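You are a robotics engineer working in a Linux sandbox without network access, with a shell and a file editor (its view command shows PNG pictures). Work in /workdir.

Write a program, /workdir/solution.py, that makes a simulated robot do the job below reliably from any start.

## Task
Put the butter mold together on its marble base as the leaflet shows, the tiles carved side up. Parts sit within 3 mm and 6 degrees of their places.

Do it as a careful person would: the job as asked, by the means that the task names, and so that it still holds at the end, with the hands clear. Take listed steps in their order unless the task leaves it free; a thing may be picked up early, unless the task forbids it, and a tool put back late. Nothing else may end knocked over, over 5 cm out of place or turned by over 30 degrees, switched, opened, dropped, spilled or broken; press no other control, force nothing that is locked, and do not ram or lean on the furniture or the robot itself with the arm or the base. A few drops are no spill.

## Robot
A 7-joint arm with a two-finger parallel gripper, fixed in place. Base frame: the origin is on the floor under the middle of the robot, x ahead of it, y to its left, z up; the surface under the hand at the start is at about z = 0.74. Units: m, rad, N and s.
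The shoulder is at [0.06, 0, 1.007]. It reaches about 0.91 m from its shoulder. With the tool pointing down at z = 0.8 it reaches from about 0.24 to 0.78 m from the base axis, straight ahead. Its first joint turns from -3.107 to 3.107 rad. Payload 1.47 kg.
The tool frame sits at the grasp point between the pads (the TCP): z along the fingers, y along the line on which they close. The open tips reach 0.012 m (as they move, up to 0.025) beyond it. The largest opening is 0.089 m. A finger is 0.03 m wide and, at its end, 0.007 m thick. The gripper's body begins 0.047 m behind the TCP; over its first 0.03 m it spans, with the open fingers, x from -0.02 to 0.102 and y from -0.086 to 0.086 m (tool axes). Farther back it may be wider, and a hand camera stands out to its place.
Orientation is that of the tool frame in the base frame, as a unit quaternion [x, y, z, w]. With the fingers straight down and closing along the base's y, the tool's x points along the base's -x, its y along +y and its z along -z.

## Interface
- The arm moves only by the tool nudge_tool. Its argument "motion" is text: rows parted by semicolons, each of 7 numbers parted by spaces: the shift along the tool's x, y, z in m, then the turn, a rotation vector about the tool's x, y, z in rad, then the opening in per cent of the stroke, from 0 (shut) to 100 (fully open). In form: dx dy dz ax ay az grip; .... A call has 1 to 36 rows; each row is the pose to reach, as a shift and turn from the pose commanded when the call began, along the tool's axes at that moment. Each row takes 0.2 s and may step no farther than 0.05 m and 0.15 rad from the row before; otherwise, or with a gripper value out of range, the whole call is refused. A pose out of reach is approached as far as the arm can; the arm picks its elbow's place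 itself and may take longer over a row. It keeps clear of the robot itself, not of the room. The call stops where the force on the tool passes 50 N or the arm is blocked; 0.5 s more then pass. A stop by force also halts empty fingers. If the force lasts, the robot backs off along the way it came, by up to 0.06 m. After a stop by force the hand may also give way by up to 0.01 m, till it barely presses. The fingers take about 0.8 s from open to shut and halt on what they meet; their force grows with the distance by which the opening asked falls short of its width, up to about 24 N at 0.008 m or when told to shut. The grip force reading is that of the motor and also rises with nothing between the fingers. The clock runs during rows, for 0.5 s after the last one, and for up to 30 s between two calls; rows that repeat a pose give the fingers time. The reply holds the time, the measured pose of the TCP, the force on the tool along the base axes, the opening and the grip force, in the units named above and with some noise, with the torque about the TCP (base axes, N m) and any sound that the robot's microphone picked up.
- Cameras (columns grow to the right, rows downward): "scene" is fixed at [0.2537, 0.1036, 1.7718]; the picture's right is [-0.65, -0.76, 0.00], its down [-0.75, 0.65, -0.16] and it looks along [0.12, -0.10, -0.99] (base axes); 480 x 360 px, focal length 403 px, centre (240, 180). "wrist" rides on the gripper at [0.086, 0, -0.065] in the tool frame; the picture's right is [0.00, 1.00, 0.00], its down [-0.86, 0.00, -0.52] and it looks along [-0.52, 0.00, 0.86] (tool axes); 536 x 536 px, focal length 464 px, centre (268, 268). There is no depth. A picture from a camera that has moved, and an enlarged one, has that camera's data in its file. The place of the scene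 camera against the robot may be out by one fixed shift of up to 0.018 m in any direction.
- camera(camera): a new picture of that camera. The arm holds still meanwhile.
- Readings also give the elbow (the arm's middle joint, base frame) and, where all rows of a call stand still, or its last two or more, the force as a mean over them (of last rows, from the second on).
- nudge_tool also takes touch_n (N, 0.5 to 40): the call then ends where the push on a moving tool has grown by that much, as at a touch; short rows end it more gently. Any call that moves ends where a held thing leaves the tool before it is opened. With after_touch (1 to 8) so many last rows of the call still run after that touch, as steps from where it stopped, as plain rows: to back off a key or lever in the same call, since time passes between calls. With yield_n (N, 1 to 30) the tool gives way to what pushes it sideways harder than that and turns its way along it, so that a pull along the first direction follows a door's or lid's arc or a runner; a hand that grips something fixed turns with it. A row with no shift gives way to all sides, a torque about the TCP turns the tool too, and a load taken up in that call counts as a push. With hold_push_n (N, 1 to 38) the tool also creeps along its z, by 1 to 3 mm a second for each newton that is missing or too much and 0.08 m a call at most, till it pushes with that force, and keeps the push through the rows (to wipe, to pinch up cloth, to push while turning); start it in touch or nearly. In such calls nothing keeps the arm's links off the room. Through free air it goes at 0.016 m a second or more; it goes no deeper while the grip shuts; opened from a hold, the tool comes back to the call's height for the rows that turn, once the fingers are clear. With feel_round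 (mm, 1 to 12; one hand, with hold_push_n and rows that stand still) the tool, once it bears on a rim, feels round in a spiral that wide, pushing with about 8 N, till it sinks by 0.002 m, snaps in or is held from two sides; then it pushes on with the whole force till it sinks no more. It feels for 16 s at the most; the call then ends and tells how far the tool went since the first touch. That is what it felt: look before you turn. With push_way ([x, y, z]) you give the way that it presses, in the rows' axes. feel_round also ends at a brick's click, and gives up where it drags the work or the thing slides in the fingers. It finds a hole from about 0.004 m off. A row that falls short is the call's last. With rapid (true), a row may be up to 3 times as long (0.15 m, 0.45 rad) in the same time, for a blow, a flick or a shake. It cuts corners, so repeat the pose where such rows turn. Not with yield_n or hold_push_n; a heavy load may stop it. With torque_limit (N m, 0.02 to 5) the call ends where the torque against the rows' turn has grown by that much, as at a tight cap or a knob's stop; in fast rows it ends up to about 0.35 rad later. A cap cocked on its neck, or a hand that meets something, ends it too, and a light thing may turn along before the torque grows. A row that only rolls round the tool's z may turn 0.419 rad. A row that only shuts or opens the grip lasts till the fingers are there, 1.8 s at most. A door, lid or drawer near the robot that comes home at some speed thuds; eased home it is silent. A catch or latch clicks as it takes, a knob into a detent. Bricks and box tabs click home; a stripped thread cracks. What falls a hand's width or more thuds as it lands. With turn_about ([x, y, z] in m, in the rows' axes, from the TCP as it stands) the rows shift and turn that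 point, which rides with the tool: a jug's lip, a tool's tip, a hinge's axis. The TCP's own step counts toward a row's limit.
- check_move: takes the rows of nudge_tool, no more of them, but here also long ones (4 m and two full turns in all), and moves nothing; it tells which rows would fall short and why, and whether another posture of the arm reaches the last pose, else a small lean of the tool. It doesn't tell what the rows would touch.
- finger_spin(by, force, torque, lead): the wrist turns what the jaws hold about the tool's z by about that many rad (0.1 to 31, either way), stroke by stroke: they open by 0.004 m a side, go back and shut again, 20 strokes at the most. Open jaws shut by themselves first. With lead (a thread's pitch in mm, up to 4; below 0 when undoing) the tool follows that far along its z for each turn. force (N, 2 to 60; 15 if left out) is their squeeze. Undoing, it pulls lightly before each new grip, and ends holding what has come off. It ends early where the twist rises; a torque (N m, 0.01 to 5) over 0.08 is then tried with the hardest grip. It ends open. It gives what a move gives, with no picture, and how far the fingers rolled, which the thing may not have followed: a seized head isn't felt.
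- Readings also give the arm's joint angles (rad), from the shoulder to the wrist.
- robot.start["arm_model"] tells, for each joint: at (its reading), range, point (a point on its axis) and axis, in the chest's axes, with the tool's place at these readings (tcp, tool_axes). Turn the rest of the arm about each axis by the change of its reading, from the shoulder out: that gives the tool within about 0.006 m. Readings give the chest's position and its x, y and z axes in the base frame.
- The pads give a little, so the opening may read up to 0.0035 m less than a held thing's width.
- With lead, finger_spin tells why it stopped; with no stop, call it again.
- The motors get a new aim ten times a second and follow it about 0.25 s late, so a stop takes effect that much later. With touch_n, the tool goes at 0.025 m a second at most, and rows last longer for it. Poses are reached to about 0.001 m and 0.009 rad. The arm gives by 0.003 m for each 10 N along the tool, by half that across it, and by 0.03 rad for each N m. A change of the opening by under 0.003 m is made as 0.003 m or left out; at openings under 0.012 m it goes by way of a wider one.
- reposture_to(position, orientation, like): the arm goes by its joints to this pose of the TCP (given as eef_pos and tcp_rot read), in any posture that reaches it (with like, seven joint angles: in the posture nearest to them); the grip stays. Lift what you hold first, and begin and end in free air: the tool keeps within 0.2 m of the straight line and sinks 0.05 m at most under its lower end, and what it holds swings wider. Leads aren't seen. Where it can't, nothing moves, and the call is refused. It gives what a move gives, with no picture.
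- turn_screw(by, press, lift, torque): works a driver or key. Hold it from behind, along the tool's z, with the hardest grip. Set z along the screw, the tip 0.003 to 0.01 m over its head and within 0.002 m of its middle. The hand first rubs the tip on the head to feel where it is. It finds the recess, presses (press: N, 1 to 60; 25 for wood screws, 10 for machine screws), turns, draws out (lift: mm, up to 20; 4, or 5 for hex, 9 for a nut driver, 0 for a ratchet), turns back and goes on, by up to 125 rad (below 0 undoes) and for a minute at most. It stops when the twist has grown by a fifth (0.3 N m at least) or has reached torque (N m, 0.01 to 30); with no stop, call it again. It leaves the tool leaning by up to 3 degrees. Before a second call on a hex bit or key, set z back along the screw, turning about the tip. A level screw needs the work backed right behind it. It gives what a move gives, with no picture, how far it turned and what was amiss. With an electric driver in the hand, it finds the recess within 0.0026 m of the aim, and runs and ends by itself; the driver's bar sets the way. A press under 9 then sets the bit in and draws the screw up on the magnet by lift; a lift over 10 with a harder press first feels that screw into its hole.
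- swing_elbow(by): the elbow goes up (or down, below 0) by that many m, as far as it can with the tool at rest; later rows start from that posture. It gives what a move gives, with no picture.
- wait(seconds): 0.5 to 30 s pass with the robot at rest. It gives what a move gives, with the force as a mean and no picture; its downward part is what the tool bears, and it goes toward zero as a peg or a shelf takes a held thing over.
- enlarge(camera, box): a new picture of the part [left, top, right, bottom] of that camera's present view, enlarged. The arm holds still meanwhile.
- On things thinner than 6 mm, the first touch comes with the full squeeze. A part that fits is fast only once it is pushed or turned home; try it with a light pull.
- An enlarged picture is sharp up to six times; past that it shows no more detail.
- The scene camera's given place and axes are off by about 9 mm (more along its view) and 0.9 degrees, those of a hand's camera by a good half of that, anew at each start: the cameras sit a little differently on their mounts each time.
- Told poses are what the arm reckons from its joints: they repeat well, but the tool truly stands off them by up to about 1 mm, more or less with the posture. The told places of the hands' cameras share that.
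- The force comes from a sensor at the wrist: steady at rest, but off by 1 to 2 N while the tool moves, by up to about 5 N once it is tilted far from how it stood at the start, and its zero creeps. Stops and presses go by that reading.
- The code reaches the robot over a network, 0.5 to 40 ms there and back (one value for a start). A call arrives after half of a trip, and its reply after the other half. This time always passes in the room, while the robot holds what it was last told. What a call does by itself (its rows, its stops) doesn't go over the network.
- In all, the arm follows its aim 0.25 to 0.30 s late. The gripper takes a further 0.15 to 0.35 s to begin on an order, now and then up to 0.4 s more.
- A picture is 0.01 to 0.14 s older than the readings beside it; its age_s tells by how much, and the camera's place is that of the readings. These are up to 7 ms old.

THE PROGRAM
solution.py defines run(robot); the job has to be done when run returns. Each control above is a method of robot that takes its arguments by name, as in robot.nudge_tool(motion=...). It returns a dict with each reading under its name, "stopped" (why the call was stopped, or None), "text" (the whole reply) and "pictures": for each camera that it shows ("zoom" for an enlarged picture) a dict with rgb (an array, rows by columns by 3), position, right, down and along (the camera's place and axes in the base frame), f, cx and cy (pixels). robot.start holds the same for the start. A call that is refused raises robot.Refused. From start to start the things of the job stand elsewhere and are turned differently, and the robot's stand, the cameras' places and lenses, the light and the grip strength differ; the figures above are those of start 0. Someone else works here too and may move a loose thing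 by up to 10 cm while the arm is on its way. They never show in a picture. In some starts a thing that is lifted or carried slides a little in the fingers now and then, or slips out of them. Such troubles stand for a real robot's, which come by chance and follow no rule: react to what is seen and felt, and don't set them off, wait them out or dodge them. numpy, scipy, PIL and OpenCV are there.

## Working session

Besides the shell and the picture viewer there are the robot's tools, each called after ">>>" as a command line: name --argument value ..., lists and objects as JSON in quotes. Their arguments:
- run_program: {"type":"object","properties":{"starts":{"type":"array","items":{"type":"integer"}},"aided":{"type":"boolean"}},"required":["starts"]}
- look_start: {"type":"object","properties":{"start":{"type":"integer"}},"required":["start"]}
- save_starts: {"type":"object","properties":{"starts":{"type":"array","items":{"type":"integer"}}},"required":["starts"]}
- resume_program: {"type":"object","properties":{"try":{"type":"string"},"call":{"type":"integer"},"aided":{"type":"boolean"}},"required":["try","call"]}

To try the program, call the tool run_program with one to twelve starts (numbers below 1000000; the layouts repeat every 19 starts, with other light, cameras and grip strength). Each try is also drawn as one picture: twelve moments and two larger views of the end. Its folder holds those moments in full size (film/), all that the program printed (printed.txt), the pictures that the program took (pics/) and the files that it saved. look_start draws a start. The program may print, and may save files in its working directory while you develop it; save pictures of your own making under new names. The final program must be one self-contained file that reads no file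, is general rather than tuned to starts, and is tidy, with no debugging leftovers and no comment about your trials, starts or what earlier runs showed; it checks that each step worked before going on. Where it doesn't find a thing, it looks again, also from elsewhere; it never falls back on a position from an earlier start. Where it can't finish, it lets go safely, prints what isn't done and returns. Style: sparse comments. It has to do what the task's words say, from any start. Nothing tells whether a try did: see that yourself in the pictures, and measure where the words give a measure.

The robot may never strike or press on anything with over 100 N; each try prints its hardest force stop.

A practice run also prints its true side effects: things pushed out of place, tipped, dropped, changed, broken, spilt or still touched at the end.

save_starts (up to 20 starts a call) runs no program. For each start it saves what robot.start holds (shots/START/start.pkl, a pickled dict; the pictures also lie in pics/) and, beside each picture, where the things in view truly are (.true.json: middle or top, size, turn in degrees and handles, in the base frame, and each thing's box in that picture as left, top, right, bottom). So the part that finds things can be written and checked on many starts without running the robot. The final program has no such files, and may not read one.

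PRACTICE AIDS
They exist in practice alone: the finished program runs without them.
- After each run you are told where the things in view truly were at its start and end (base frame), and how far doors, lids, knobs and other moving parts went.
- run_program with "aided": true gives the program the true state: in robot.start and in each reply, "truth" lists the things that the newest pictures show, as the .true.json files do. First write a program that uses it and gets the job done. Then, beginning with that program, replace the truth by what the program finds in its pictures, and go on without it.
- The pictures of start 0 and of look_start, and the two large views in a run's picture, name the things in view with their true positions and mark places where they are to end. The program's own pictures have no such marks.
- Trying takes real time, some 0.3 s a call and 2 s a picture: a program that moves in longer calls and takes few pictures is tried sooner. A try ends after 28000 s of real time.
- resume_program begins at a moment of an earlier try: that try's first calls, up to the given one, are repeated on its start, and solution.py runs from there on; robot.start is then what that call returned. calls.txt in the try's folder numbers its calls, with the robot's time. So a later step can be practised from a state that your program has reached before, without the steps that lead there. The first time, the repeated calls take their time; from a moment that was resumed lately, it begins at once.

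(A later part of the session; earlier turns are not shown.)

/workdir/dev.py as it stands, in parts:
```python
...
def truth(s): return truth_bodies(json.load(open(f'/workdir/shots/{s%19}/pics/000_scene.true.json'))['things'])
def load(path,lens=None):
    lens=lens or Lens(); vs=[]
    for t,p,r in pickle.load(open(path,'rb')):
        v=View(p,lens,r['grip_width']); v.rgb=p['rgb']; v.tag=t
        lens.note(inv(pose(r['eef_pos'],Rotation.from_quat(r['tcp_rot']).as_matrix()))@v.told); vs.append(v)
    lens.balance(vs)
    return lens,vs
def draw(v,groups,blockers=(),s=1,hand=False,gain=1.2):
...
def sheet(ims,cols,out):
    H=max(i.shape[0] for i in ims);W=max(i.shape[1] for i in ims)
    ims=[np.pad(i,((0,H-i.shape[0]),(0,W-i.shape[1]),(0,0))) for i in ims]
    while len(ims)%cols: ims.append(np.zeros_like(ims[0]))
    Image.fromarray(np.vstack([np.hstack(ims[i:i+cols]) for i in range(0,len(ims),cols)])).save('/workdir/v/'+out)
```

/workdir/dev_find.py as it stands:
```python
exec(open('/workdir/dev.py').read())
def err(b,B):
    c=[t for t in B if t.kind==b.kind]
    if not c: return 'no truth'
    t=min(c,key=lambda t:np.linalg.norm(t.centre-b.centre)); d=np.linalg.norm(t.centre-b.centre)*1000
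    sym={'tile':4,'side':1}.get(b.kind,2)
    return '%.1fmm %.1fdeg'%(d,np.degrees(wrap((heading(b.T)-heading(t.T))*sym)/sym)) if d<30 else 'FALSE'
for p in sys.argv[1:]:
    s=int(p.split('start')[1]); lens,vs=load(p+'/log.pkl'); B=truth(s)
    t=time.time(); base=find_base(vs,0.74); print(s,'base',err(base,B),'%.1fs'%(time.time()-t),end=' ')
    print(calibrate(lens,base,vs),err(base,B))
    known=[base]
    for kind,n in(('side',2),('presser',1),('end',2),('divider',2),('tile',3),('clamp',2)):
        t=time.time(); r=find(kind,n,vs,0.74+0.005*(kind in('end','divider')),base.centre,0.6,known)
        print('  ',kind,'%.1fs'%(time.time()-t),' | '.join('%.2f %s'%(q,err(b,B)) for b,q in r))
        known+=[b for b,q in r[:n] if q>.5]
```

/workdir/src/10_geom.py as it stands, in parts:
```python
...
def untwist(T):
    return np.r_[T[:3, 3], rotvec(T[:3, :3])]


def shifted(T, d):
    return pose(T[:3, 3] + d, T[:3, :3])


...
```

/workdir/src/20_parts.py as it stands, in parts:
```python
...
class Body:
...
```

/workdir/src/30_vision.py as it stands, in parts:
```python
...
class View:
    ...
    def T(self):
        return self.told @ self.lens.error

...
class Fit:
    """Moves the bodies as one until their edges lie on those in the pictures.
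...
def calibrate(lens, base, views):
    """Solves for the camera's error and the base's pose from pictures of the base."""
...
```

>>> run_program --starts '[0,1,2,3,4,5,6,10,12,15,17,18]'

```text
start 0: the program ran to its end; ended at 35 s after 24 calls; force stops 0; side effects: none; picture: runs/012_start0/film.png
truly, at the start (base frame, m): marble mold base middle [0.471, 0.005, 0.758], turned -94.0 degrees; carved tile middle [0.552, -0.173, 0.748], turned 75.0 degrees; carved tile middle [0.481, 0.208, 0.748], turned 116.0 degrees; carved tile middle [0.63, -0.015, 0.748], turned 13.0 degrees; grooved side middle [0.368, 0.326, 0.764], turned -80.0 degrees; grooved side middle [0.304, 0.261, 0.764], turned 84.0 degrees; end board middle [0.448, -0.19, 0.769], turned -112.0 degrees; end board middle [0.434, -0.227, 0.769], turned -112.0 degrees; thin divider middle [0.419, -0.264, 0.769], turned -112.0 degrees; thin divider middle [0.404, -0.301, 0.769], turned -112.0 degrees; pinned clamp middle [0.359, -0.06, 0.755], turned -175.0 degrees; pinned clamp middle [0.631, -0.238, 0.755], turned -146.0 degrees; triple presser middle [0.305, 0.037, 0.769], turned 95.0 degrees; thyme box middle [0.449, 0.505, 0.749], turned 175.0 degrees; leaflet middle [0.776, 0.037, 0.873], turned -92.0 degrees; red mailer right inner wall middle [0.405, 0.604, 0.741], turned to 0.0 degrees (shut 90.0, open 0.0)
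truly, at the end (base frame, m): marble mold base middle [0.471, 0.005, 0.758], turned -94.0 degrees; carved tile middle [0.552, -0.173, 0.748], turned 75.0 degrees; carved tile middle [0.481, 0.208, 0.748], turned 116.0 degrees; carved tile middle [0.63, -0.015, 0.748], turned 13.0 degrees; grooved side middle [0.368, 0.326, 0.764], turned -80.0 degrees; grooved side middle [0.304, 0.261, 0.764], turned 84.0 degrees; end board middle [0.448, -0.19, 0.769], turned -112.0 degrees; end board middle [0.434, -0.227, 0.769], turned -112.0 degrees; pinned clamp middle [0.359, -0.06, 0.755], turned -175.0 degrees; pinned clamp middle [0.631, -0.238, 0.755], turned -146.0 degrees; triple presser middle [0.305, 0.037, 0.769], turned 95.0 degrees; leaflet middle [0.776, 0.037, 0.873], turned -92.0 degrees; slotted holder middle [0.412, -0.283, 0.748], turned -112.0 degrees
truly, parts that move: red mailer right inner wall turns from 90 (shut) to 0 (open) degrees: 0 at the start, 0 to 0 on the way, 0 at the end
True [ 2.37  1.4   0.72 -1.07 11.57 -1.33] [0.47 0.   0.74] 12

start 1: the program ran to its end; ended at 34 s after 24 calls; force stops 0; side effects: none; picture: runs/012_start1/film.png
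truly, at the start (base frame, m): marble mold base middle [0.327, 0.444, 0.758], turned -55.0 degrees; carved tile middle [0.186, 0.396, 0.748], turned -129.0 degrees; carved tile middle [0.169, 0.634, 0.748], turned 51.0 degrees; carved tile middle [0.261, 0.681, 0.748], turned 175.0 degrees; grooved side middle [0.446, 0.536, 0.764], turned -54.0 degrees; grooved side middle [0.046, 0.674, 0.764], turned 63.0 degrees; end board middle [0.49, 0.346, 0.769], turned -41.0 degrees; end board middle [0.52, 0.32, 0.769], turned -41.0 degrees; thin divider middle [0.551, 0.293, 0.769], turned -41.0 degrees; thin divider middle [0.581, 0.267, 0.769], turned -41.0 degrees; pinned clamp middle [0.69, 0.339, 0.755], turned 40.0 degrees; pinned clamp middle [0.265, 0.313, 0.755], turned -170.0 degrees; triple presser middle [0.553, 0.087, 0.769], turned -101.0 degrees; slotted holder middle [0.566, 0.28, 0.748], turned -41.0 degrees
truly, at the end (base frame, m): marble mold base middle [0.327, 0.444, 0.758], turned -55.0 degrees; carved tile middle [0.186, 0.396, 0.748], turned -129.0 degrees; carved tile middle [0.169, 0.634, 0.748], turned 51.0 degrees; carved tile middle [0.261, 0.681, 0.748], turned 175.0 degrees; grooved side middle [0.446, 0.536, 0.764], turned -54.0 degrees; grooved side middle [0.046, 0.674, 0.764], turned 63.0 degrees; end board middle [0.49, 0.346, 0.769], turned -41.0 degrees; end board middle [0.52, 0.32, 0.769], turned -41.0 degrees; thin divider middle [0.551, 0.293, 0.769], turned -41.0 degrees; thin divider middle [0.581, 0.267, 0.769], turned -41.0 degrees; pinned clamp middle [0.69, 0.339, 0.755], turned 40.0 degrees; pinned clamp middle [0.265, 0.313, 0.755], turned -170.0 degrees; triple presser middle [0.553, 0.087, 0.769], turned -101.0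 degrees; slotted holder middle [0.566, 0.28, 0.748], turned -41.0 degrees; leaflet middle [0.694, 0.561, 0.873], turned -43.0 degrees
True [3.58 2.69 7.6  2.12 0.88 2.42] [0.33 0.44 0.74] 12

start 2: the program ran to its end; ended at 35 s after 24 calls; force stops 0; side effects: none; picture: runs/012_start2/film.png
truly, at the start (base frame, m): marble mold base middle [0.354, 0.524, 0.758], turned -139.0 degrees; carved tile middle [0.56, 0.407, 0.748], turned -129.0 degrees; carved tile middle [0.128, 0.467, 0.748], turned -35.0 degrees; carved tile middle [0.202, 0.56, 0.748], turned 161.0 degrees; grooved side middle [0.249, 0.342, 0.764], turned 117.0 degrees; grooved side middle [0.159, 0.732, 0.764], turned -87.0 degrees; end board middle [0.493, 0.32, 0.769], turned -38.0 degrees; end board middle [0.525, 0.296, 0.769], turned -38.0 degrees; thin divider middle [0.556, 0.271, 0.769], turned -38.0 degrees; thin divider middle [0.588, 0.247, 0.769], turned -38.0 degrees; pinned clamp middle [0.709, 0.301, 0.755], turned 74.0 degrees; pinned clamp middle [0.638, 0.132, 0.755], turned 69.0 degrees; triple presser middle [0.518, 0.116, 0.769], turned -18.0 degrees; slotted holder middle [0.572, 0.259, 0.748], turned -38.0 degrees
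truly, at the end (base frame, m): marble mold base middle [0.354, 0.524, 0.758], turned -139.0 degrees; carved tile middle [0.56, 0.407, 0.748], turned -129.0 degrees; carved tile middle [0.128, 0.467, 0.748], turned -35.0 degrees; carved tile middle [0.202, 0.56, 0.748], turned 161.0 degrees; grooved side middle [0.249, 0.342, 0.764], turned 117.0 degrees; grooved side middle [0.159, 0.732, 0.764], turned -87.0 degrees; end board middle [0.493, 0.32, 0.769], turned -38.0 degrees; end board middle [0.525, 0.296, 0.769], turned -38.0 degrees; thin divider middle [0.556, 0.271, 0.769], turned -38.0 degrees; thin divider middle [0.588, 0.247, 0.769], turned -38.0 degrees; pinned clamp middle [0.709, 0.301, 0.755], turned 74.0 degrees; pinned clamp middle [0.638, 0.132, 0.755], turned 69.0 degrees; triple presser middle [0.518, 0.116, 0.769], turned -18.0 degrees; leaflet middle [0.513, 0.713, 0.873], turned -46.0 degrees; slotted holder middle [0.572, 0.259, 0.748], turned -38.0 degrees
True [ 5.95  4.15 -2.48  2.22 -2.93  2.34] [0.35 0.52 0.74] 12

start 3: the program ran to its end; ended at 33 s after 24 calls; force stops 0; side effects: none; picture: runs/012_start3/film.png
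truly, at the start (base frame, m): marble mold base middle [0.368, 0.403, 0.758], turned -41.0 degrees; carved tile middle [0.464, 0.48, 0.748], turned 73.0 degrees; carved tile middle [0.323, 0.68, 0.748], turned 53.0 degrees; carved tile middle [0.167, 0.385, 0.748], turned -56.0 degrees; grooved side middle [0.197, 0.608, 0.764], turned 70.0 degrees; grooved side middle [0.164, 0.458, 0.764], turned 138.0 degrees; end board middle [0.537, 0.268, 0.769], turned -48.0 degrees; end board middle [0.564, 0.238, 0.769], turned -48.0 degrees; thin divider middle [0.591, 0.209, 0.769], turned -48.0 degrees; thin divider middle [0.617, 0.179, 0.769], turned -48.0 degrees; pinned clamp middle [0.471, 0.077, 0.755], turned -138.0 degrees; pinned clamp middle [0.516, 0.147, 0.755], turned -106.0 degrees; triple presser middle [0.354, 0.239, 0.769], turned 138.0 degrees; thyme box middle [0.031, 0.746, 0.749], turned -140.0 degrees
truly, at the end (base frame, m): marble mold base middle [0.368, 0.403, 0.758], turned -41.0 degrees; carved tile middle [0.464, 0.48, 0.748], turned 73.0 degrees; carved tile middle [0.323, 0.68, 0.748], turned 53.0 degrees; grooved side middle [0.197, 0.608, 0.764], turned 70.0 degrees; grooved side middle [0.164, 0.458, 0.764], turned 138.0 degrees; end board middle [0.537, 0.268, 0.769], turned -48.0 degrees; end board middle [0.564, 0.238, 0.769], turned -48.0 degrees; thin divider middle [0.591, 0.209, 0.769], turned -48.0 degrees; thin divider middle [0.617, 0.179, 0.769], turned -48.0 degrees; pinned clamp middle [0.471, 0.077, 0.755], turned -138.0 degrees; pinned clamp middle [0.516, 0.147, 0.755], turned -106.0 degrees; triple presser middle [0.354, 0.239, 0.769], turned 138.0 degrees; leaflet middle [0.683, 0.521, 0.873], turned -40.0 degrees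; slotted holder middle [0.604, 0.194, 0.748], turned -48.0 degrees
True [ 2.1  -0.61  2.32  6.08 -3.61 -6.63] [0.37 0.4  0.74] 12

start 4: the program ran to its end; ended at 34 s after 24 calls; force stops 0; side effects: none; picture: runs/012_start4/film.png
truly, at the start (base frame, m): marble mold base middle [0.373, -0.017, 0.758], turned -85.0 degrees; carved tile middle [0.235, 0.102, 0.748], turned -53.0 degrees; carved tile middle [0.267, 0.005, 0.748], turned -91.0 degrees; carved tile middle [0.538, 0.099, 0.748], turned 107.0 degrees; grooved side middle [0.548, 0.335, 0.764], turned 37.0 degrees; grooved side middle [0.33, 0.24, 0.764], turned -175.0 degrees; end board middle [0.45, -0.18, 0.769], turned -90.0 degrees; end board middle [0.45, -0.22, 0.769], turned -90.0 degrees; thin divider middle [0.45, -0.26, 0.769], turned -90.0 degrees; thin divider middle [0.45, -0.3, 0.769], turned -90.0 degrees; pinned clamp middle [0.548, -0.082, 0.755], turned 9.0 degrees; pinned clamp middle [0.549, -0.392, 0.755], turned -162.0 degrees; triple presser middle [0.323, -0.289, 0.769], turned 139.0 degrees; slotted holder middle [0.45, -0.28, 0.748], turned -90.0 degrees
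truly, at the end (base frame, m): marble mold base middle [0.373, -0.017, 0.758], turned -85.0 degrees; carved tile middle [0.235, 0.102, 0.748], turned -53.0 degrees; carved tile middle [0.267, 0.005, 0.748], turned -91.0 degrees; carved tile middle [0.538, 0.099, 0.748], turned 107.0 degrees; grooved side middle [0.548, 0.335, 0.764], turned 37.0 degrees; grooved side middle [0.33, 0.24, 0.764], turned -175.0 degrees; end board middle [0.45, -0.18, 0.769], turned -90.0 degrees; end board middle [0.45, -0.22, 0.769], turned -90.0 degrees; thin divider middle [0.45, -0.26, 0.769], turned -90.0 degrees; thin divider middle [0.45, -0.3, 0.769], turned -90.0 degrees; pinned clamp middle [0.548, -0.082, 0.755], turned 9.0 degrees; pinned clamp middle [0.549, -0.392, 0.755], turned -162.0 degrees; triple presser middle [0.323, -0.289, 0.769], turned 139.0 degrees; slotted holder middle [0.45, -0.28, 0.748], turned -90.0 degrees; leaflet middle [0.745, -0.072, 0.873], turned -98.0 degrees
True [ 1.2  -3.4  -3.26 -0.22 -1.29 -3.05] [ 0.37 -0.02  0.74] 12

start 5: the program ran to its end; ended at 34 s after 24 calls; force stops 0; side effects: none; picture: runs/012_start5/film.png
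truly, at the start (base frame, m): marble mold base middle [0.501, 0.106, 0.758], turned -19.0 degrees; carved tile middle [0.312, 0.194, 0.748], turned 3.0 degrees; carved tile middle [0.663, 0.286, 0.748], turned 33.0 degrees; carved tile middle [0.543, 0.282, 0.748], turned 150.0 degrees; grooved side middle [0.467, 0.399, 0.764], turned -74.0 degrees; grooved side middle [0.35, 0.397, 0.764], turned -88.0 degrees; end board middle [0.513, -0.057, 0.769], turned -88.0 degrees; end board middle [0.515, -0.097, 0.769], turned -88.0 degrees; thin divider middle [0.516, -0.137, 0.769], turned -88.0 degrees; thin divider middle [0.517, -0.177, 0.769], turned -88.0 degrees; pinned clamp middle [0.619, -0.154, 0.755], turned -121.0 degrees; pinned clamp middle [0.44, -0.069, 0.755], turned -6.0 degrees; triple presser middle [0.33, -0.047, 0.769], turned -177.0 degrees
truly, at the end (base frame, m): marble mold base middle [0.501, 0.106, 0.758], turned -19.0 degrees; carved tile middle [0.543, 0.282, 0.748], turned 150.0 degrees; grooved side middle [0.467, 0.399, 0.764], turned -74.0 degrees; grooved side middle [0.35, 0.397, 0.764], turned -88.0 degrees; end board middle [0.513, -0.057, 0.769], turned -88.0 degrees; end board middle [0.515, -0.097, 0.769], turned -88.0 degrees; thin divider middle [0.516, -0.137, 0.769], turned -88.0 degrees; thin divider middle [0.517, -0.177, 0.769], turned -88.0 degrees; pinned clamp middle [0.619, -0.154, 0.755], turned -121.0 degrees; pinned clamp middle [0.44, -0.069, 0.755], turned -6.0 degrees; triple presser middle [0.33, -0.047, 0.769], turned -177.0 degrees; leaflet middle [0.784, 0.015, 0.873], turned -90.0 degrees; slotted holder middle [0.517, -0.157, 0.748], turned -88.0 degrees
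True [2.08 4.86 1.25 6.05 1.65 2.26] [0.5  0.11 0.74] 12

start 6: the program ran to its end; ended at 34 s after 24 calls; force stops 0; side effects: none; picture: runs/012_start6/film.png
truly, at the start (base frame, m): marble mold base middle [0.432, -0.059, 0.758], turned -64.0 degrees; carved tile middle [0.625, 0.048, 0.748], turned 8.0 degrees; carved tile middle [0.537, 0.275, 0.748], turned 70.0 degrees; carved tile middle [0.559, 0.192, 0.748], turned -89.0 degrees; grooved side middle [0.41, 0.145, 0.764], turned -176.0 degrees; grooved side middle [0.375, 0.29, 0.764], turned 93.0 degrees; end board middle [0.538, -0.272, 0.769], turned -92.0 degrees; end board middle [0.537, -0.312, 0.769], turned -92.0 degrees; thin divider middle [0.535, -0.352, 0.769], turned -92.0 degrees; thin divider middle [0.534, -0.392, 0.769], turned -92.0 degrees; pinned clamp middle [0.348, -0.291, 0.755], turned 164.0 degrees; pinned clamp middle [0.59, -0.146, 0.755], turned 75.0 degrees; triple presser middle [0.36, -0.424, 0.769], turned 163.0 degrees
truly, at the end (base frame, m): marble mold base middle [0.432, -0.059, 0.758], turned -64.0 degrees; carved tile middle [0.625, 0.048, 0.748], turned 8.0 degrees; carved tile middle [0.537, 0.275, 0.748], turned 70.0 degrees; carved tile middle [0.559, 0.192, 0.748], turned -89.0 degrees; grooved side middle [0.41, 0.145, 0.764], turned -176.0 degrees; grooved side middle [0.375, 0.29, 0.764], turned 93.0 degrees; pinned clamp middle [0.59, -0.146, 0.755], turned 75.0 degrees; triple presser middle [0.36, -0.424, 0.769], turned 163.0 degrees; slotted holder middle [0.534, -0.372, 0.748], turned -92.0 degrees; leaflet middle [0.793, -0.017, 0.873], turned -84.0 degrees
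True [ 2.19 -0.15  1.16 -2.68  2.24  3.12] [ 0.43 -0.06  0.74] 12

start 10: the program ran to its end; ended at 34 s after 24 calls; force stops 0; side effects: none; picture: runs/012_start10/film.png
truly, at the start (base frame, m): marble mold base middle [0.425, -0.045, 0.758], turned -93.0 degrees; carved tile middle [0.675, 0.092, 0.748], turned 131.0 degrees; carved tile middle [0.243, 0.15, 0.748], turned 50.0 degrees; carved tile middle [0.469, -0.221, 0.748], turned 25.0 degrees; grooved side middle [0.496, 0.205, 0.764], turned -113.0 degrees; grooved side middle [0.286, -0.187, 0.764], turned 96.0 degrees; end board middle [0.493, -0.321, 0.769], turned -112.0 degrees; end board middle [0.478, -0.358, 0.769], turned -112.0 degrees; thin divider middle [0.463, -0.395, 0.769], turned -112.0 degrees; thin divider middle [0.448, -0.432, 0.769], turned -112.0 degrees; pinned clamp middle [0.405, -0.22, 0.755], turned 2.0 degrees; pinned clamp middle [0.526, -0.429, 0.755], turned 81.0 degrees; triple presser middle [0.288, -0.438, 0.769], turned 51.0 degrees; slotted holder middle [0.456, -0.414, 0.748], turned -112.0 degrees
truly, at the end (base frame, m): marble mold base middle [0.425, -0.045, 0.758], turned -93.0 degrees; carved tile middle [0.675, 0.092, 0.748], turned 131.0 degrees; carved tile middle [0.243, 0.15, 0.748], turned 50.0 degrees; carved tile middle [0.469, -0.221, 0.748], turned 25.0 degrees; grooved side middle [0.496, 0.205, 0.764], turned -113.0 degrees; grooved side middle [0.286, -0.187, 0.764], turned 96.0 degrees; end board middle [0.493, -0.321, 0.769], turned -112.0 degrees; end board middle [0.478, -0.358, 0.769], turned -112.0 degrees; thin divider middle [0.463, -0.395, 0.769], turned -112.0 degrees; thin divider middle [0.448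, -0.432, 0.769], turned -112.0 degrees; pinned clamp middle [0.405, -0.22, 0.755], turned 2.0 degrees; pinned clamp middle [0.526, -0.429, 0.755], turned 81.0 degrees; triple presser middle [0.288, -0.438, 0.769], turned 51.0 degrees; leaflet middle [0.709, -0.226, 0.873], turned -94.0 degrees; slotted holder middle [0.456, -0.414, 0.748], turned -112.0 degrees
True [ 1.12 -2.86  0.97 10.26 14.23  3.03] [ 0.43 -0.04  0.74] 12

start 12: the program ran to its end; ended at 33 s after 24 calls; force stops 0; side effects: none; picture: runs/012_start12/film.png
truly, at the start (base frame, m): marble mold base middle [0.407, 0.451, 0.758], turned -117.0 degrees; carved tile middle [0.248, 0.502, 0.748], turned 130.0 degrees; carved tile middle [0.344, 0.654, 0.748], turned 169.0 degrees; carved tile middle [0.294, 0.775, 0.748], turned -51.0 degrees; grooved side middle [0.269, 0.318, 0.764], turned 122.0 degrees; grooved side middle [0.107, 0.543, 0.764], turned 167.0 degrees; end board middle [0.557, 0.338, 0.769], turned -53.0 degrees; end board middle [0.581, 0.306, 0.769], turned -53.0 degrees; thin divider middle [0.605, 0.274, 0.769], turned -53.0 degrees; thin divider middle [0.629, 0.242, 0.769], turned -53.0 degrees; pinned clamp middle [0.608, 0.415, 0.755], turned -9.0 degrees; pinned clamp middle [0.614, 0.172, 0.758], turned 140.0 degrees; triple presser middle [0.448, 0.185, 0.769], turned 21.0 degrees; leaflet middle [0.611, 0.626, 0.873], turned -45.0 degrees; slotted holder middle [0.617, 0.258, 0.748], turned -53.0 degrees
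truly, at the end (base frame, m): marble mold base middle [0.407, 0.451, 0.758], turned -117.0 degrees; carved tile middle [0.248, 0.502, 0.748], turned 130.0 degrees; carved tile middle [0.344, 0.654, 0.748], turned 169.0 degrees; carved tile middle [0.294, 0.775, 0.748], turned -51.0 degrees; grooved side middle [0.269, 0.318, 0.764], turned 122.0 degrees; grooved side middle [0.107, 0.543, 0.764], turned 167.0 degrees; end board middle [0.557, 0.338, 0.769], turned -53.0 degrees; end board middle [0.581, 0.306, 0.769], turned -53.0 degrees; thin divider middle [0.605, 0.274, 0.769], turned -53.0 degrees; thin divider middle [0.629, 0.242, 0.769], turned -53.0 degrees; pinned clamp middle [0.608, 0.415, 0.755], turned -9.0 degrees; pinned clamp middle [0.614, 0.172, 0.758], turned 140.0 degrees; triple presser middle [0.448, 0.185, 0.769], turned 21.0 degrees; leaflet middle [0.611, 0.626, 0.873], turned -45.0 degrees; slotted holder middle [0.617, 0.258, 0.748], turned -53.0 degrees
True [-3.35  1.39  7.   -3.26 -2.95 -2.05] [0.41 0.45 0.74] 12

start 15: the program ran to its end; ended at 34 s after 24 calls; force stops 0; side effects: none; picture: runs/012_start15/film.png
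truly, at the start (base frame, m): marble mold base middle [0.322, 0.4, 0.758], turned -49.0 degrees; carved tile middle [0.212, 0.603, 0.748], turned 11.0 degrees; carved tile middle [0.21, 0.304, 0.748], turned -161.0 degrees; carved tile middle [0.275, 0.795, 0.748], turned -9.0 degrees; grooved side middle [0.067, 0.468, 0.764], turned -27.0 degrees; grooved side middle [0.342, 0.579, 0.764], turned -52.0 degrees; end board middle [0.512, 0.292, 0.769], turned -32.0 degrees; end board middle [0.546, 0.271, 0.769], turned -32.0 degrees; thin divider middle [0.58, 0.25, 0.769], turned -32.0 degrees; thin divider middle [0.613, 0.228, 0.769], turned -32.0 degrees; pinned clamp middle [0.507, 0.063, 0.755], turned -127.0 degrees; pinned clamp middle [0.498, 0.191, 0.755], turned -160.0 degrees; triple presser middle [0.417, 0.15, 0.769], turned -23.0 degrees; leaflet middle [0.537, 0.605, 0.873], turned -41.0 degrees; slotted holder middle [0.597, 0.239, 0.748], turned -32.0 degrees
truly, at the end (base frame, m): marble mold base middle [0.322, 0.4, 0.758], turned -49.0 degrees; carved tile middle [0.212, 0.603, 0.748], turned 11.0 degrees; carved tile middle [0.21, 0.304, 0.748], turned -161.0 degrees; carved tile middle [0.275, 0.795, 0.748], turned -9.0 degrees; grooved side middle [0.067, 0.468, 0.764], turned -27.0 degrees; grooved side middle [0.342, 0.579, 0.764], turned -52.0 degrees; end board middle [0.512, 0.292, 0.769], turned -32.0 degrees; end board middle [0.546, 0.271, 0.769], turned -32.0 degrees; thin divider middle [0.58, 0.25, 0.769], turned -32.0 degrees; thin divider middle [0.613, 0.228, 0.769], turned -32.0 degrees; pinned clamp middle [0.507, 0.063, 0.755], turned -127.0 degrees; pinned clamp middle [0.498, 0.191, 0.755], turned -160.0 degrees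; triple presser middle [0.417, 0.15, 0.769], turned -23.0 degrees; leaflet middle [0.537, 0.605, 0.873], turned -41.0 degrees; slotted holder middle [0.597, 0.239, 0.748], turned -32.0 degrees
True [ 4.51 -2.14 -0.23  3.56  0.3   1.3 ] [0.32 0.4  0.74] 12

start 17: the program ran to its end; ended at 33 s after 24 calls; force stops 0; side effects: none; picture: runs/012_start17/film.png
truly, at the start (base frame, m): marble mold base middle [0.333, 0.489, 0.758], turned -48.0 degrees; carved tile middle [0.274, 0.764, 0.748], turned 169.0 degrees; carved tile middle [0.267, 0.403, 0.748], turned 120.0 degrees; carved tile middle [0.371, 0.641, 0.748], turned 140.0 degrees; grooved side middle [0.134, 0.751, 0.764], turned -34.0 degrees; grooved side middle [0.101, 0.519, 0.764], turned 108.0 degrees; end board middle [0.475, 0.318, 0.769], turned -40.0 degrees; end board middle [0.506, 0.292, 0.769], turned -40.0 degrees; thin divider middle [0.536, 0.267, 0.769], turned -40.0 degrees; thin divider middle [0.567, 0.241, 0.769], turned -40.0 degrees; pinned clamp middle [0.453, 0.581, 0.755], turned -128.0 degrees; pinned clamp middle [0.554, 0.455, 0.755], turned 35.0 degrees; triple presser middle [0.375, 0.223, 0.769], turned 76.0 degrees; thyme box middle [-0.039, 0.816, 0.749], turned -140.0 degrees
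truly, at the end (base frame, m): marble mold base middle [0.333, 0.489, 0.758], turned -48.0 degrees; carved tile middle [0.267, 0.403, 0.748], turned 120.0 degrees; carved tile middle [0.371, 0.641, 0.748], turned 140.0 degrees; grooved side middle [0.134, 0.751, 0.764], turned -34.0 degrees; grooved side middle [0.101, 0.519, 0.764], turned 108.0 degrees; end board middle [0.475, 0.318, 0.769], turned -40.0 degrees; end board middle [0.506, 0.292, 0.769], turned -40.0 degrees; thin divider middle [0.536, 0.267, 0.769], turned -40.0 degrees; thin divider middle [0.567, 0.241, 0.769], turned -40.0 degrees; pinned clamp middle [0.453, 0.581, 0.755], turned -128.0 degrees; pinned clamp middle [0.554, 0.455, 0.755], turned 35.0 degrees; triple presser middle [0.375, 0.223, 0.769], turned 76.0 degrees; leaflet middle [0.555, 0.716, 0.873], turned -47.0 degrees; slotted holder middle [0.552, 0.254, 0.748], turned -40.0 degrees
True [-0.6   0.74  4.88  3.55  3.86 -2.55] [0.33 0.49 0.74] 12

start 18: the program ran to its end; ended at 34 s after 24 calls; force stops 0; side effects: none; picture: runs/012_start18/film.png
truly, at the start (base frame, m): marble mold base middle [0.311, 0.38, 0.758], turned -46.0 degrees; carved tile middle [0.377, 0.575, 0.748], turned -136.0 degrees; carved tile middle [0.351, 0.649, 0.748], turned -71.0 degrees; carved tile middle [0.435, 0.455, 0.748], turned 67.0 degrees; grooved side middle [0.168, 0.712, 0.764], turned 123.0 degrees; grooved side middle [0.117, 0.576, 0.764], turned -37.0 degrees; end board middle [0.567, 0.388, 0.769], turned -32.0 degrees; end board middle [0.601, 0.368, 0.769], turned -32.0 degrees; thin divider middle [0.635, 0.347, 0.769], turned -32.0 degrees; thin divider middle [0.669, 0.326, 0.769], turned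 -32.0 degrees; pinned clamp middle [0.51, 0.264, 0.755], turned 144.0 degrees; pinned clamp middle [0.444, 0.215, 0.755], turned -84.0 degrees; triple presser middle [0.581, 0.149, 0.769], turned -166.0 degrees; slotted holder middle [0.652, 0.336, 0.748], turned -32.0 degrees
truly, at the end (base frame, m): marble mold base middle [0.311, 0.38, 0.758], turned -46.0 degrees; carved tile middle [0.377, 0.575, 0.748], turned -136.0 degrees; carved tile middle [0.351, 0.649, 0.748], turned -71.0 degrees; carved tile middle [0.435, 0.455, 0.748], turned 67.0 degrees; grooved side middle [0.168, 0.712, 0.764], turned 123.0 degrees; grooved side middle [0.117, 0.576, 0.764], turned -37.0 degrees; end board middle [0.601, 0.368, 0.769], turned -32.0 degrees; thin divider middle [0.635, 0.347, 0.769], turned -32.0 degrees; thin divider middle [0.669, 0.326, 0.769], turned -32.0 degrees; pinned clamp middle [0.444, 0.215, 0.755], turned -84.0 degrees; triple presser middle [0.581, 0.149, 0.769], turned -166.0 degrees; slotted holder middle [0.652, 0.336, 0.748], turned -32.0 degrees; leaflet middle [0.622, 0.641, 0.873], turned -49.0 degrees
True [ 6.99  3.36  1.55  3.96 -1.86  2.82] [0.31 0.38 0.74] 12
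```

```bash
cd /workdir; (python3 dev_find.py runs/012_start{0,1,2,3,4,5} > /tmp/a.txt & python3 dev_find.py runs/012_start{6,10,12,15,17,18} > /tmp/b.txt; wait); cat /tmp/a.txt /tmp/b.txt | sed 's/FALSE/F/g; s/mm//g; s/deg//g; s/ | -0\.[0-9]* F//g'
```

```text
0 base 6.5 0.1 2.1s True 0.7 0.4
   side 1.6s 0.89 1.1 0.5 | 0.79 0.7 0.2 | 0.27 F
   presser 1.2s 0.04 F | -0.25 12.9 4.1
   end 0.9s 0.77 1.7 0.4 | 0.54 1.5 1.3 | 0.36 F | 0.15 F | 0.03 F
   divider 0.9s 0.70 1.6 0.5 | 0.64 1.6 0.5 | 0.31 F | 0.31 F | 0.01 F
   tile 1.1s 1.00 1.2 -0.0 | 0.99 1.1 0.2 | 0.89 0.8 -0.2 | 0.38 F
   clamp 1.1s 0.94 0.7 -0.0 | 0.86 1.3 0.4 | 0.32 F | 0.00 F
1 base 4.8 0.3 2.2s True 1.1 0.2
   side 2.0s 0.90 1.5 0.4 | 0.86 2.7 0.4 | 0.18 F | 0.09 F
   presser 1.0s 0.91 2.9 0.2 | 0.27 F
   end 0.9s 0.48 2.0 0.4 | 0.47 2.4 0.4 | 0.15 F
   divider 0.9s 0.65 3.4 0.2 | 0.49 2.3 -0.2 | 0.42 F | 0.37 F
   tile 0.9s 0.78 2.4 0.1 | 0.73 2.5 -0.5 | 0.71 2.4 0.9 | 0.52 F | 0.32 F | 0.26 F
   clamp 1.0s 0.97 0.7 -0.1 | 0.85 1.2 0.3 | 0.33 F | 0.10 F
2 base 6.2 0.3 2.0s True 0.9 0.3
   side 1.6s 0.92 1.6 0.4 | 0.89 1.4 -0.3 | 0.15 F | 0.13 F
   presser 1.1s 0.97 1.6 -0.3 | 0.15 F
   end 0.9s 0.70 3.0 0.9 | 0.52 2.6 2.1 | 0.27 F | 0.22 F
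   divider 0.9s 0.60 2.9 0.2 | 0.55 2.8 -0.1 | 0.36 F | 0.00 F
   tile 0.9s 0.98 2.3 -0.4 | 0.97 2.1 -0.6 | 0.96 1.1 0.1 | 0.41 F | 0.33 F
   clamp 1.1s 0.94 3.2 -0.2 | 0.92 3.4 -0.2 | 0.33 F | 0.24 F
3 base 4.0 -0.3 2.0s True 0.6 0.2
   side 1.9s 0.92 1.0 -0.2 | 0.79 0.8 -0.1 | 0.33 F | 0.10 F
   presser 1.1s 0.98 0.7 0.2
   end 1.0s 0.62 2.3 -0.0 | 0.58 F | 0.52 2.4 -0.3 | 0.30 F
   divider 1.0s 0.64 2.7 0.8 | 0.45 F | 0.33 F | 0.26 F | 0.03 F
   tile 1.1s 1.00 1.0 0.0 | 0.94 1.4 0.6 | 0.89 1.0 -0.3 | 0.47 F | 0.31 F
   clamp 1.1s 0.85 1.3 -0.1 | 0.85 0.8 0.4 | 0.16 F
4 base 3.1 -0.2 2.2s True 1.4 -0.0
   side 1.7s 0.90 1.2 -0.2 | 0.86 2.1 0.0 | 0.39 F | 0.35 F | 0.08 F
   presser 1.0s 0.95 1.0 0.5 | 0.39 F
   end 1.0s 0.64 2.5 0.5 | 0.57 2.6 0.2 | 0.40 F | 0.21 F
   divider 0.9s 0.57 2.8 1.6 | 0.54 1.8 -0.4 | 0.51 F | 0.15 F | 0.10 F
   tile 1.0s 0.92 1.1 0.2 | 0.84 1.6 -0.1 | 0.81 1.0 0.9 | 0.47 F | 0.00 F
   clamp 1.1s 0.84 1.2 -0.7 | 0.81 1.3 0.1 | 0.38 F | 0.11 F
5 base 5.0 0.2 2.2s True 1.1 0.1
   side 1.9s 0.65 1.2 -0.3 | 0.60 2.1 -0.3 | 0.20 F
   presser 1.1s 0.56 1.7 -0.8 | 0.13 F
   end 1.0s 0.58 2.6 0.4 | 0.50 2.6 1.3 | 0.44 F | 0.37 F | 0.33 F
   divider 0.9s 0.47 2.2 1.2 | 0.33 2.5 3.0 | 0.33 F | 0.21 F | 0.05 F
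   tile 0.9s 0.78 2.4 -0.5 | 0.65 2.0 1.1 | 0.59 1.2 -1.4 | 0.44 F | 0.43 F
   clamp 1.0s 0.84 1.4 0.3 | 0.68 2.0 -0.1 | 0.38 F | 0.09 F | 0.02 F
6 base 3.2 0.3 2.1s True 0.2 0.2
   side 1.9s 0.91 0.2 0.3 | 0.89 0.6 -0.2 | 0.34 F | 0.17 F
   presser 1.2s 0.93 1.1 -0.4
   end 1.0s 0.62 1.2 -0.4 | 0.53 1.9 0.9 | 0.45 F | 0.41 F | 0.28 F
   divider 1.0s 0.65 F | 0.64 1.3 0.2 | 0.55 1.5 0.2 | 0.38 F | 0.11 F
   tile 1.0s 1.00 1.2 0.3 | 0.99 0.7 0.2 | 0.98 0.7 0.5 | 0.44 F | 0.15 F
   clamp 1.2s 0.97 0.3 0.0 | 0.83 0.6 -0.4 | 0.43 F | 0.40 F | 0.31 F
10 base 6.8 -0.2 2.1s True 1.5 -0.1
   side 2.0s 0.83 1.2 0.0 | 0.75 1.9 -0.3 | 0.07 F
   presser 1.1s 0.91 0.5 0.0 | 0.14 F
   end 1.0s 0.65 1.0 -0.3 | 0.55 1.6 0.2 | 0.44 F | 0.36 F
   divider 1.0s 0.60 0.8 0.1 | 0.57 1.4 0.8 | 0.33 F | 0.19 F
   tile 1.1s 0.86 1.3 -0.3 | 0.77 2.3 -0.7 | 0.46 F | 0.10 F
   clamp 1.1s 0.91 1.1 -0.1 | 0.81 1.7 0.2 | 0.36 F | 0.36 F
12 base 6.7 -0.5 2.0s True 1.8 -0.4
   side 1.8s 0.79 2.3 0.5 | 0.75 2.1 0.3 | 0.29 F | 0.24 F
   presser 1.1s 0.92 1.8 0.6 | 0.24 F
   end 0.9s 0.60 2.6 -0.2 | 0.59 3.0 0.8 | 0.37 F | 0.27 F
   divider 1.0s 0.49 2.6 0.4 | 0.47 2.7 0.9 | 0.42 F | 0.27 F | 0.12 F
   tile 1.0s 0.86 1.6 -0.2 | 0.72 3.0 0.6 | 0.66 2.3 0.6 | 0.42 F | 0.34 F | 0.17 4.8 -0.5
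   clamp 1.1s 0.92 1.8 0.2 | 0.60 2.0 -1.9 | 0.37 F | 0.31 F
15 base 5.6 0.6 2.1s True 1.4 0.5
   side 2.2s 0.88 1.7 -0.2 | 0.62 1.1 0.2 | 0.36 F
   presser 1.0s 0.82 0.8 0.1
   end 1.0s 0.50 2.5 -0.7 | 0.41 F | 0.41 F | 0.38 3.6 1.9
   divider 1.1s 0.60 3.0 0.1 | 0.50 3.2 0.1 | 0.47 F | 0.33 F
   tile 1.2s 0.92 0.4 -0.3 | 0.78 2.8 0.7 | 0.65 1.5 0.1 | 0.54 F | 0.36 F | 0.24 5.0 -0.1
   clamp 1.1s 0.85 1.8 0.1 | 0.78 0.7 -0.8 | 0.31 F | 0.24 F
17 base 4.2 0.1 2.2s True 1.4 0.2
   side 2.0s 0.90 1.0 -0.6 | 0.77 1.0 -0.0 | 0.19 F | 0.12 F
   presser 1.1s 0.90 1.5 -0.0
   end 0.9s 0.66 1.4 0.5 | 0.57 2.0 0.8 | 0.52 F | 0.32 F
   divider 1.0s 0.67 1.9 1.0 | 0.60 1.4 0.2 | 0.58 F
   tile 1.0s 0.98 1.3 0.2 | 0.94 0.9 -0.3 | 0.75 0.9 0.3 | 0.53 F | 0.40 F | 0.21 8.8 2.5
   clamp 1.1s 0.92 0.8 0.1 | 0.92 1.4 0.4 | 0.46 F
18 base 7.3 -0.3 2.2s True 0.7 -0.3
   side 2.3s 0.87 1.8 0.4 | 0.71 1.2 -0.2 | 0.17 F
   presser 1.1s 0.91 0.9 -0.1
   end 0.9s 0.54 3.1 2.5 | 0.51 F | 0.39 F | 0.35 2.6 -0.8
   divider 0.9s 0.56 F | 0.49 1.7 1.2 | 0.48 F | 0.37 F | 0.29 F
   tile 0.9s 0.93 0.8 0.5 | 0.91 1.2 -0.5 | 0.89 1.9 0.4 | 0.45 F | 0.37 F
   clamp 0.9s 0.94 0.1 0.0 | 0.92 0.4 0.5 | 0.38 F | 0.37 F | 0.02 F
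```

```bash
cd /workdir; cat > /tmp/t.py <<'E'
exec(open('/workdir/dev.py').read())
for s in (5,1,2):
    lens,vs=load(f'/workdir/runs/012_start{s}/log.pkl'); B=truth(s); base=Body('base',B[0].T)
    calibrate(lens,base,vs); print(s,untwist(lens.error)*1000,(base.T[:3,3]-B[0].T[:3,3])*1000,vs[0].f)
    for v in vs:
        f=Fit([base],[v],shifted(base.T,Z*.022),[.01,.01,.01,.02,.02,.05],reach=[.004,.004,0,0,0,0])
        if f.count>100: print('  ',f.twist*1000,round(f.support,2),f.count)
    if s==5: sheet([draw(vs[i],B[1:]+[base],B) for i in (1,2,3,6,7,10)],3,'a.png')
E
python3 /tmp/t.py
```

```text
5 [2.08 4.87 1.25 6.08 1.66 2.26] [-0.56  0.93  0.3 ] 464.1
   [  0.67   0.06  -1.79  -1.85 -10.46  -0.7 ] 0.95 477
   [-0.    0.32 -0.29 -7.11 -7.94 -1.87] 0.95 516
   [-0.38 -1.07  3.15 11.71  9.93  4.06] 0.97 232
   [-0.15 -0.29  0.26 -0.05 -2.36 -0.68] 0.95 524
   [-0.18  0.18 -0.41  3.34  0.04 -1.11] 0.79 493
   [-0.11 -0.05 -0.6  -3.89  3.05  1.72] 0.93 508
   [-0.15  0.27 -0.49 -1.53 -2.07  0.58] 0.91 494
   [-0.08  0.    0.06 -3.14 -1.21  0.64] 1.0 524
   [ 0.27 -0.04 -0.62 -5.41 -8.07 -1.39] 0.88 500
   [-0.13 -0.1   0.59 -0.78 -0.73 -0.28] 0.96 516
1 [3.57 2.71 7.58 2.16 0.9  2.43] [-0.88 -0.63 -0.3 ] 464.1
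   [ 0.88 -0.4   1.82 -8.95  4.25  2.54] 1.0 298
   [-0.1  -0.16 -0.06  6.7  -4.81 -1.32] 0.98 524
   [-0.25 -0.14 -0.08  9.28 -0.36  1.33] 1.0 421
   [-0.26  0.05 -0.03 -3.69 -5.68 -2.49] 0.97 516
   [ 0.25 -0.09 -0.47 -0.01 -2.73 -0.13] 0.87 453
   [-0.16 -0.02  0.54  0.14 -2.71  1.01] 0.97 516
   [ 0.13 -0.03 -1.24 -2.   -0.67  0.87] 0.87 492
   [-0.08  0.45  0.42 -4.05 -4.59  0.87] 0.98 524
   [ 0.75 -0.02 -0.16 -1.86  0.93 -0.04] 0.81 483
   [-0.6   0.07 -0.9  -0.41  0.77 -0.42] 0.93 508
2 [ 5.95  4.15 -2.48  2.22 -2.93  2.34] [-0.72 -0.56  0.06] 464.1
   [-0.09  0.16  0.74 -0.08  0.79 -0.13] 1.0 108
   [ 0.39  0.05  0.79  0.21 -1.74  1.16] 0.98 524
   [ 0.26 -0.05 -0.15  0.7   1.36 -0.06] 1.0 524
   [-0.27 -0.09  0.25 -1.11  0.73  1.15] 0.99 512
   [ 0.16 -0.11 -0.49  5.1  -0.69 -0.53] 0.94 494
   [-0.34 -0.1   0.05  3.82 -1.24  0.24] 1.0 516
   [ 0.08  0.03 -0.65  3.84 -1.95 -0.63] 0.98 494
   [ 0.08 -0.02 -0.48  4.71 -5.73  0.99] 0.99 508
   [-0.06  0.39  0.47  4.49 -9.1  -1.41] 0.96 508
   [-0.26  0.1   0.13  2.75 -1.81 -0.48] 0.99 524
```

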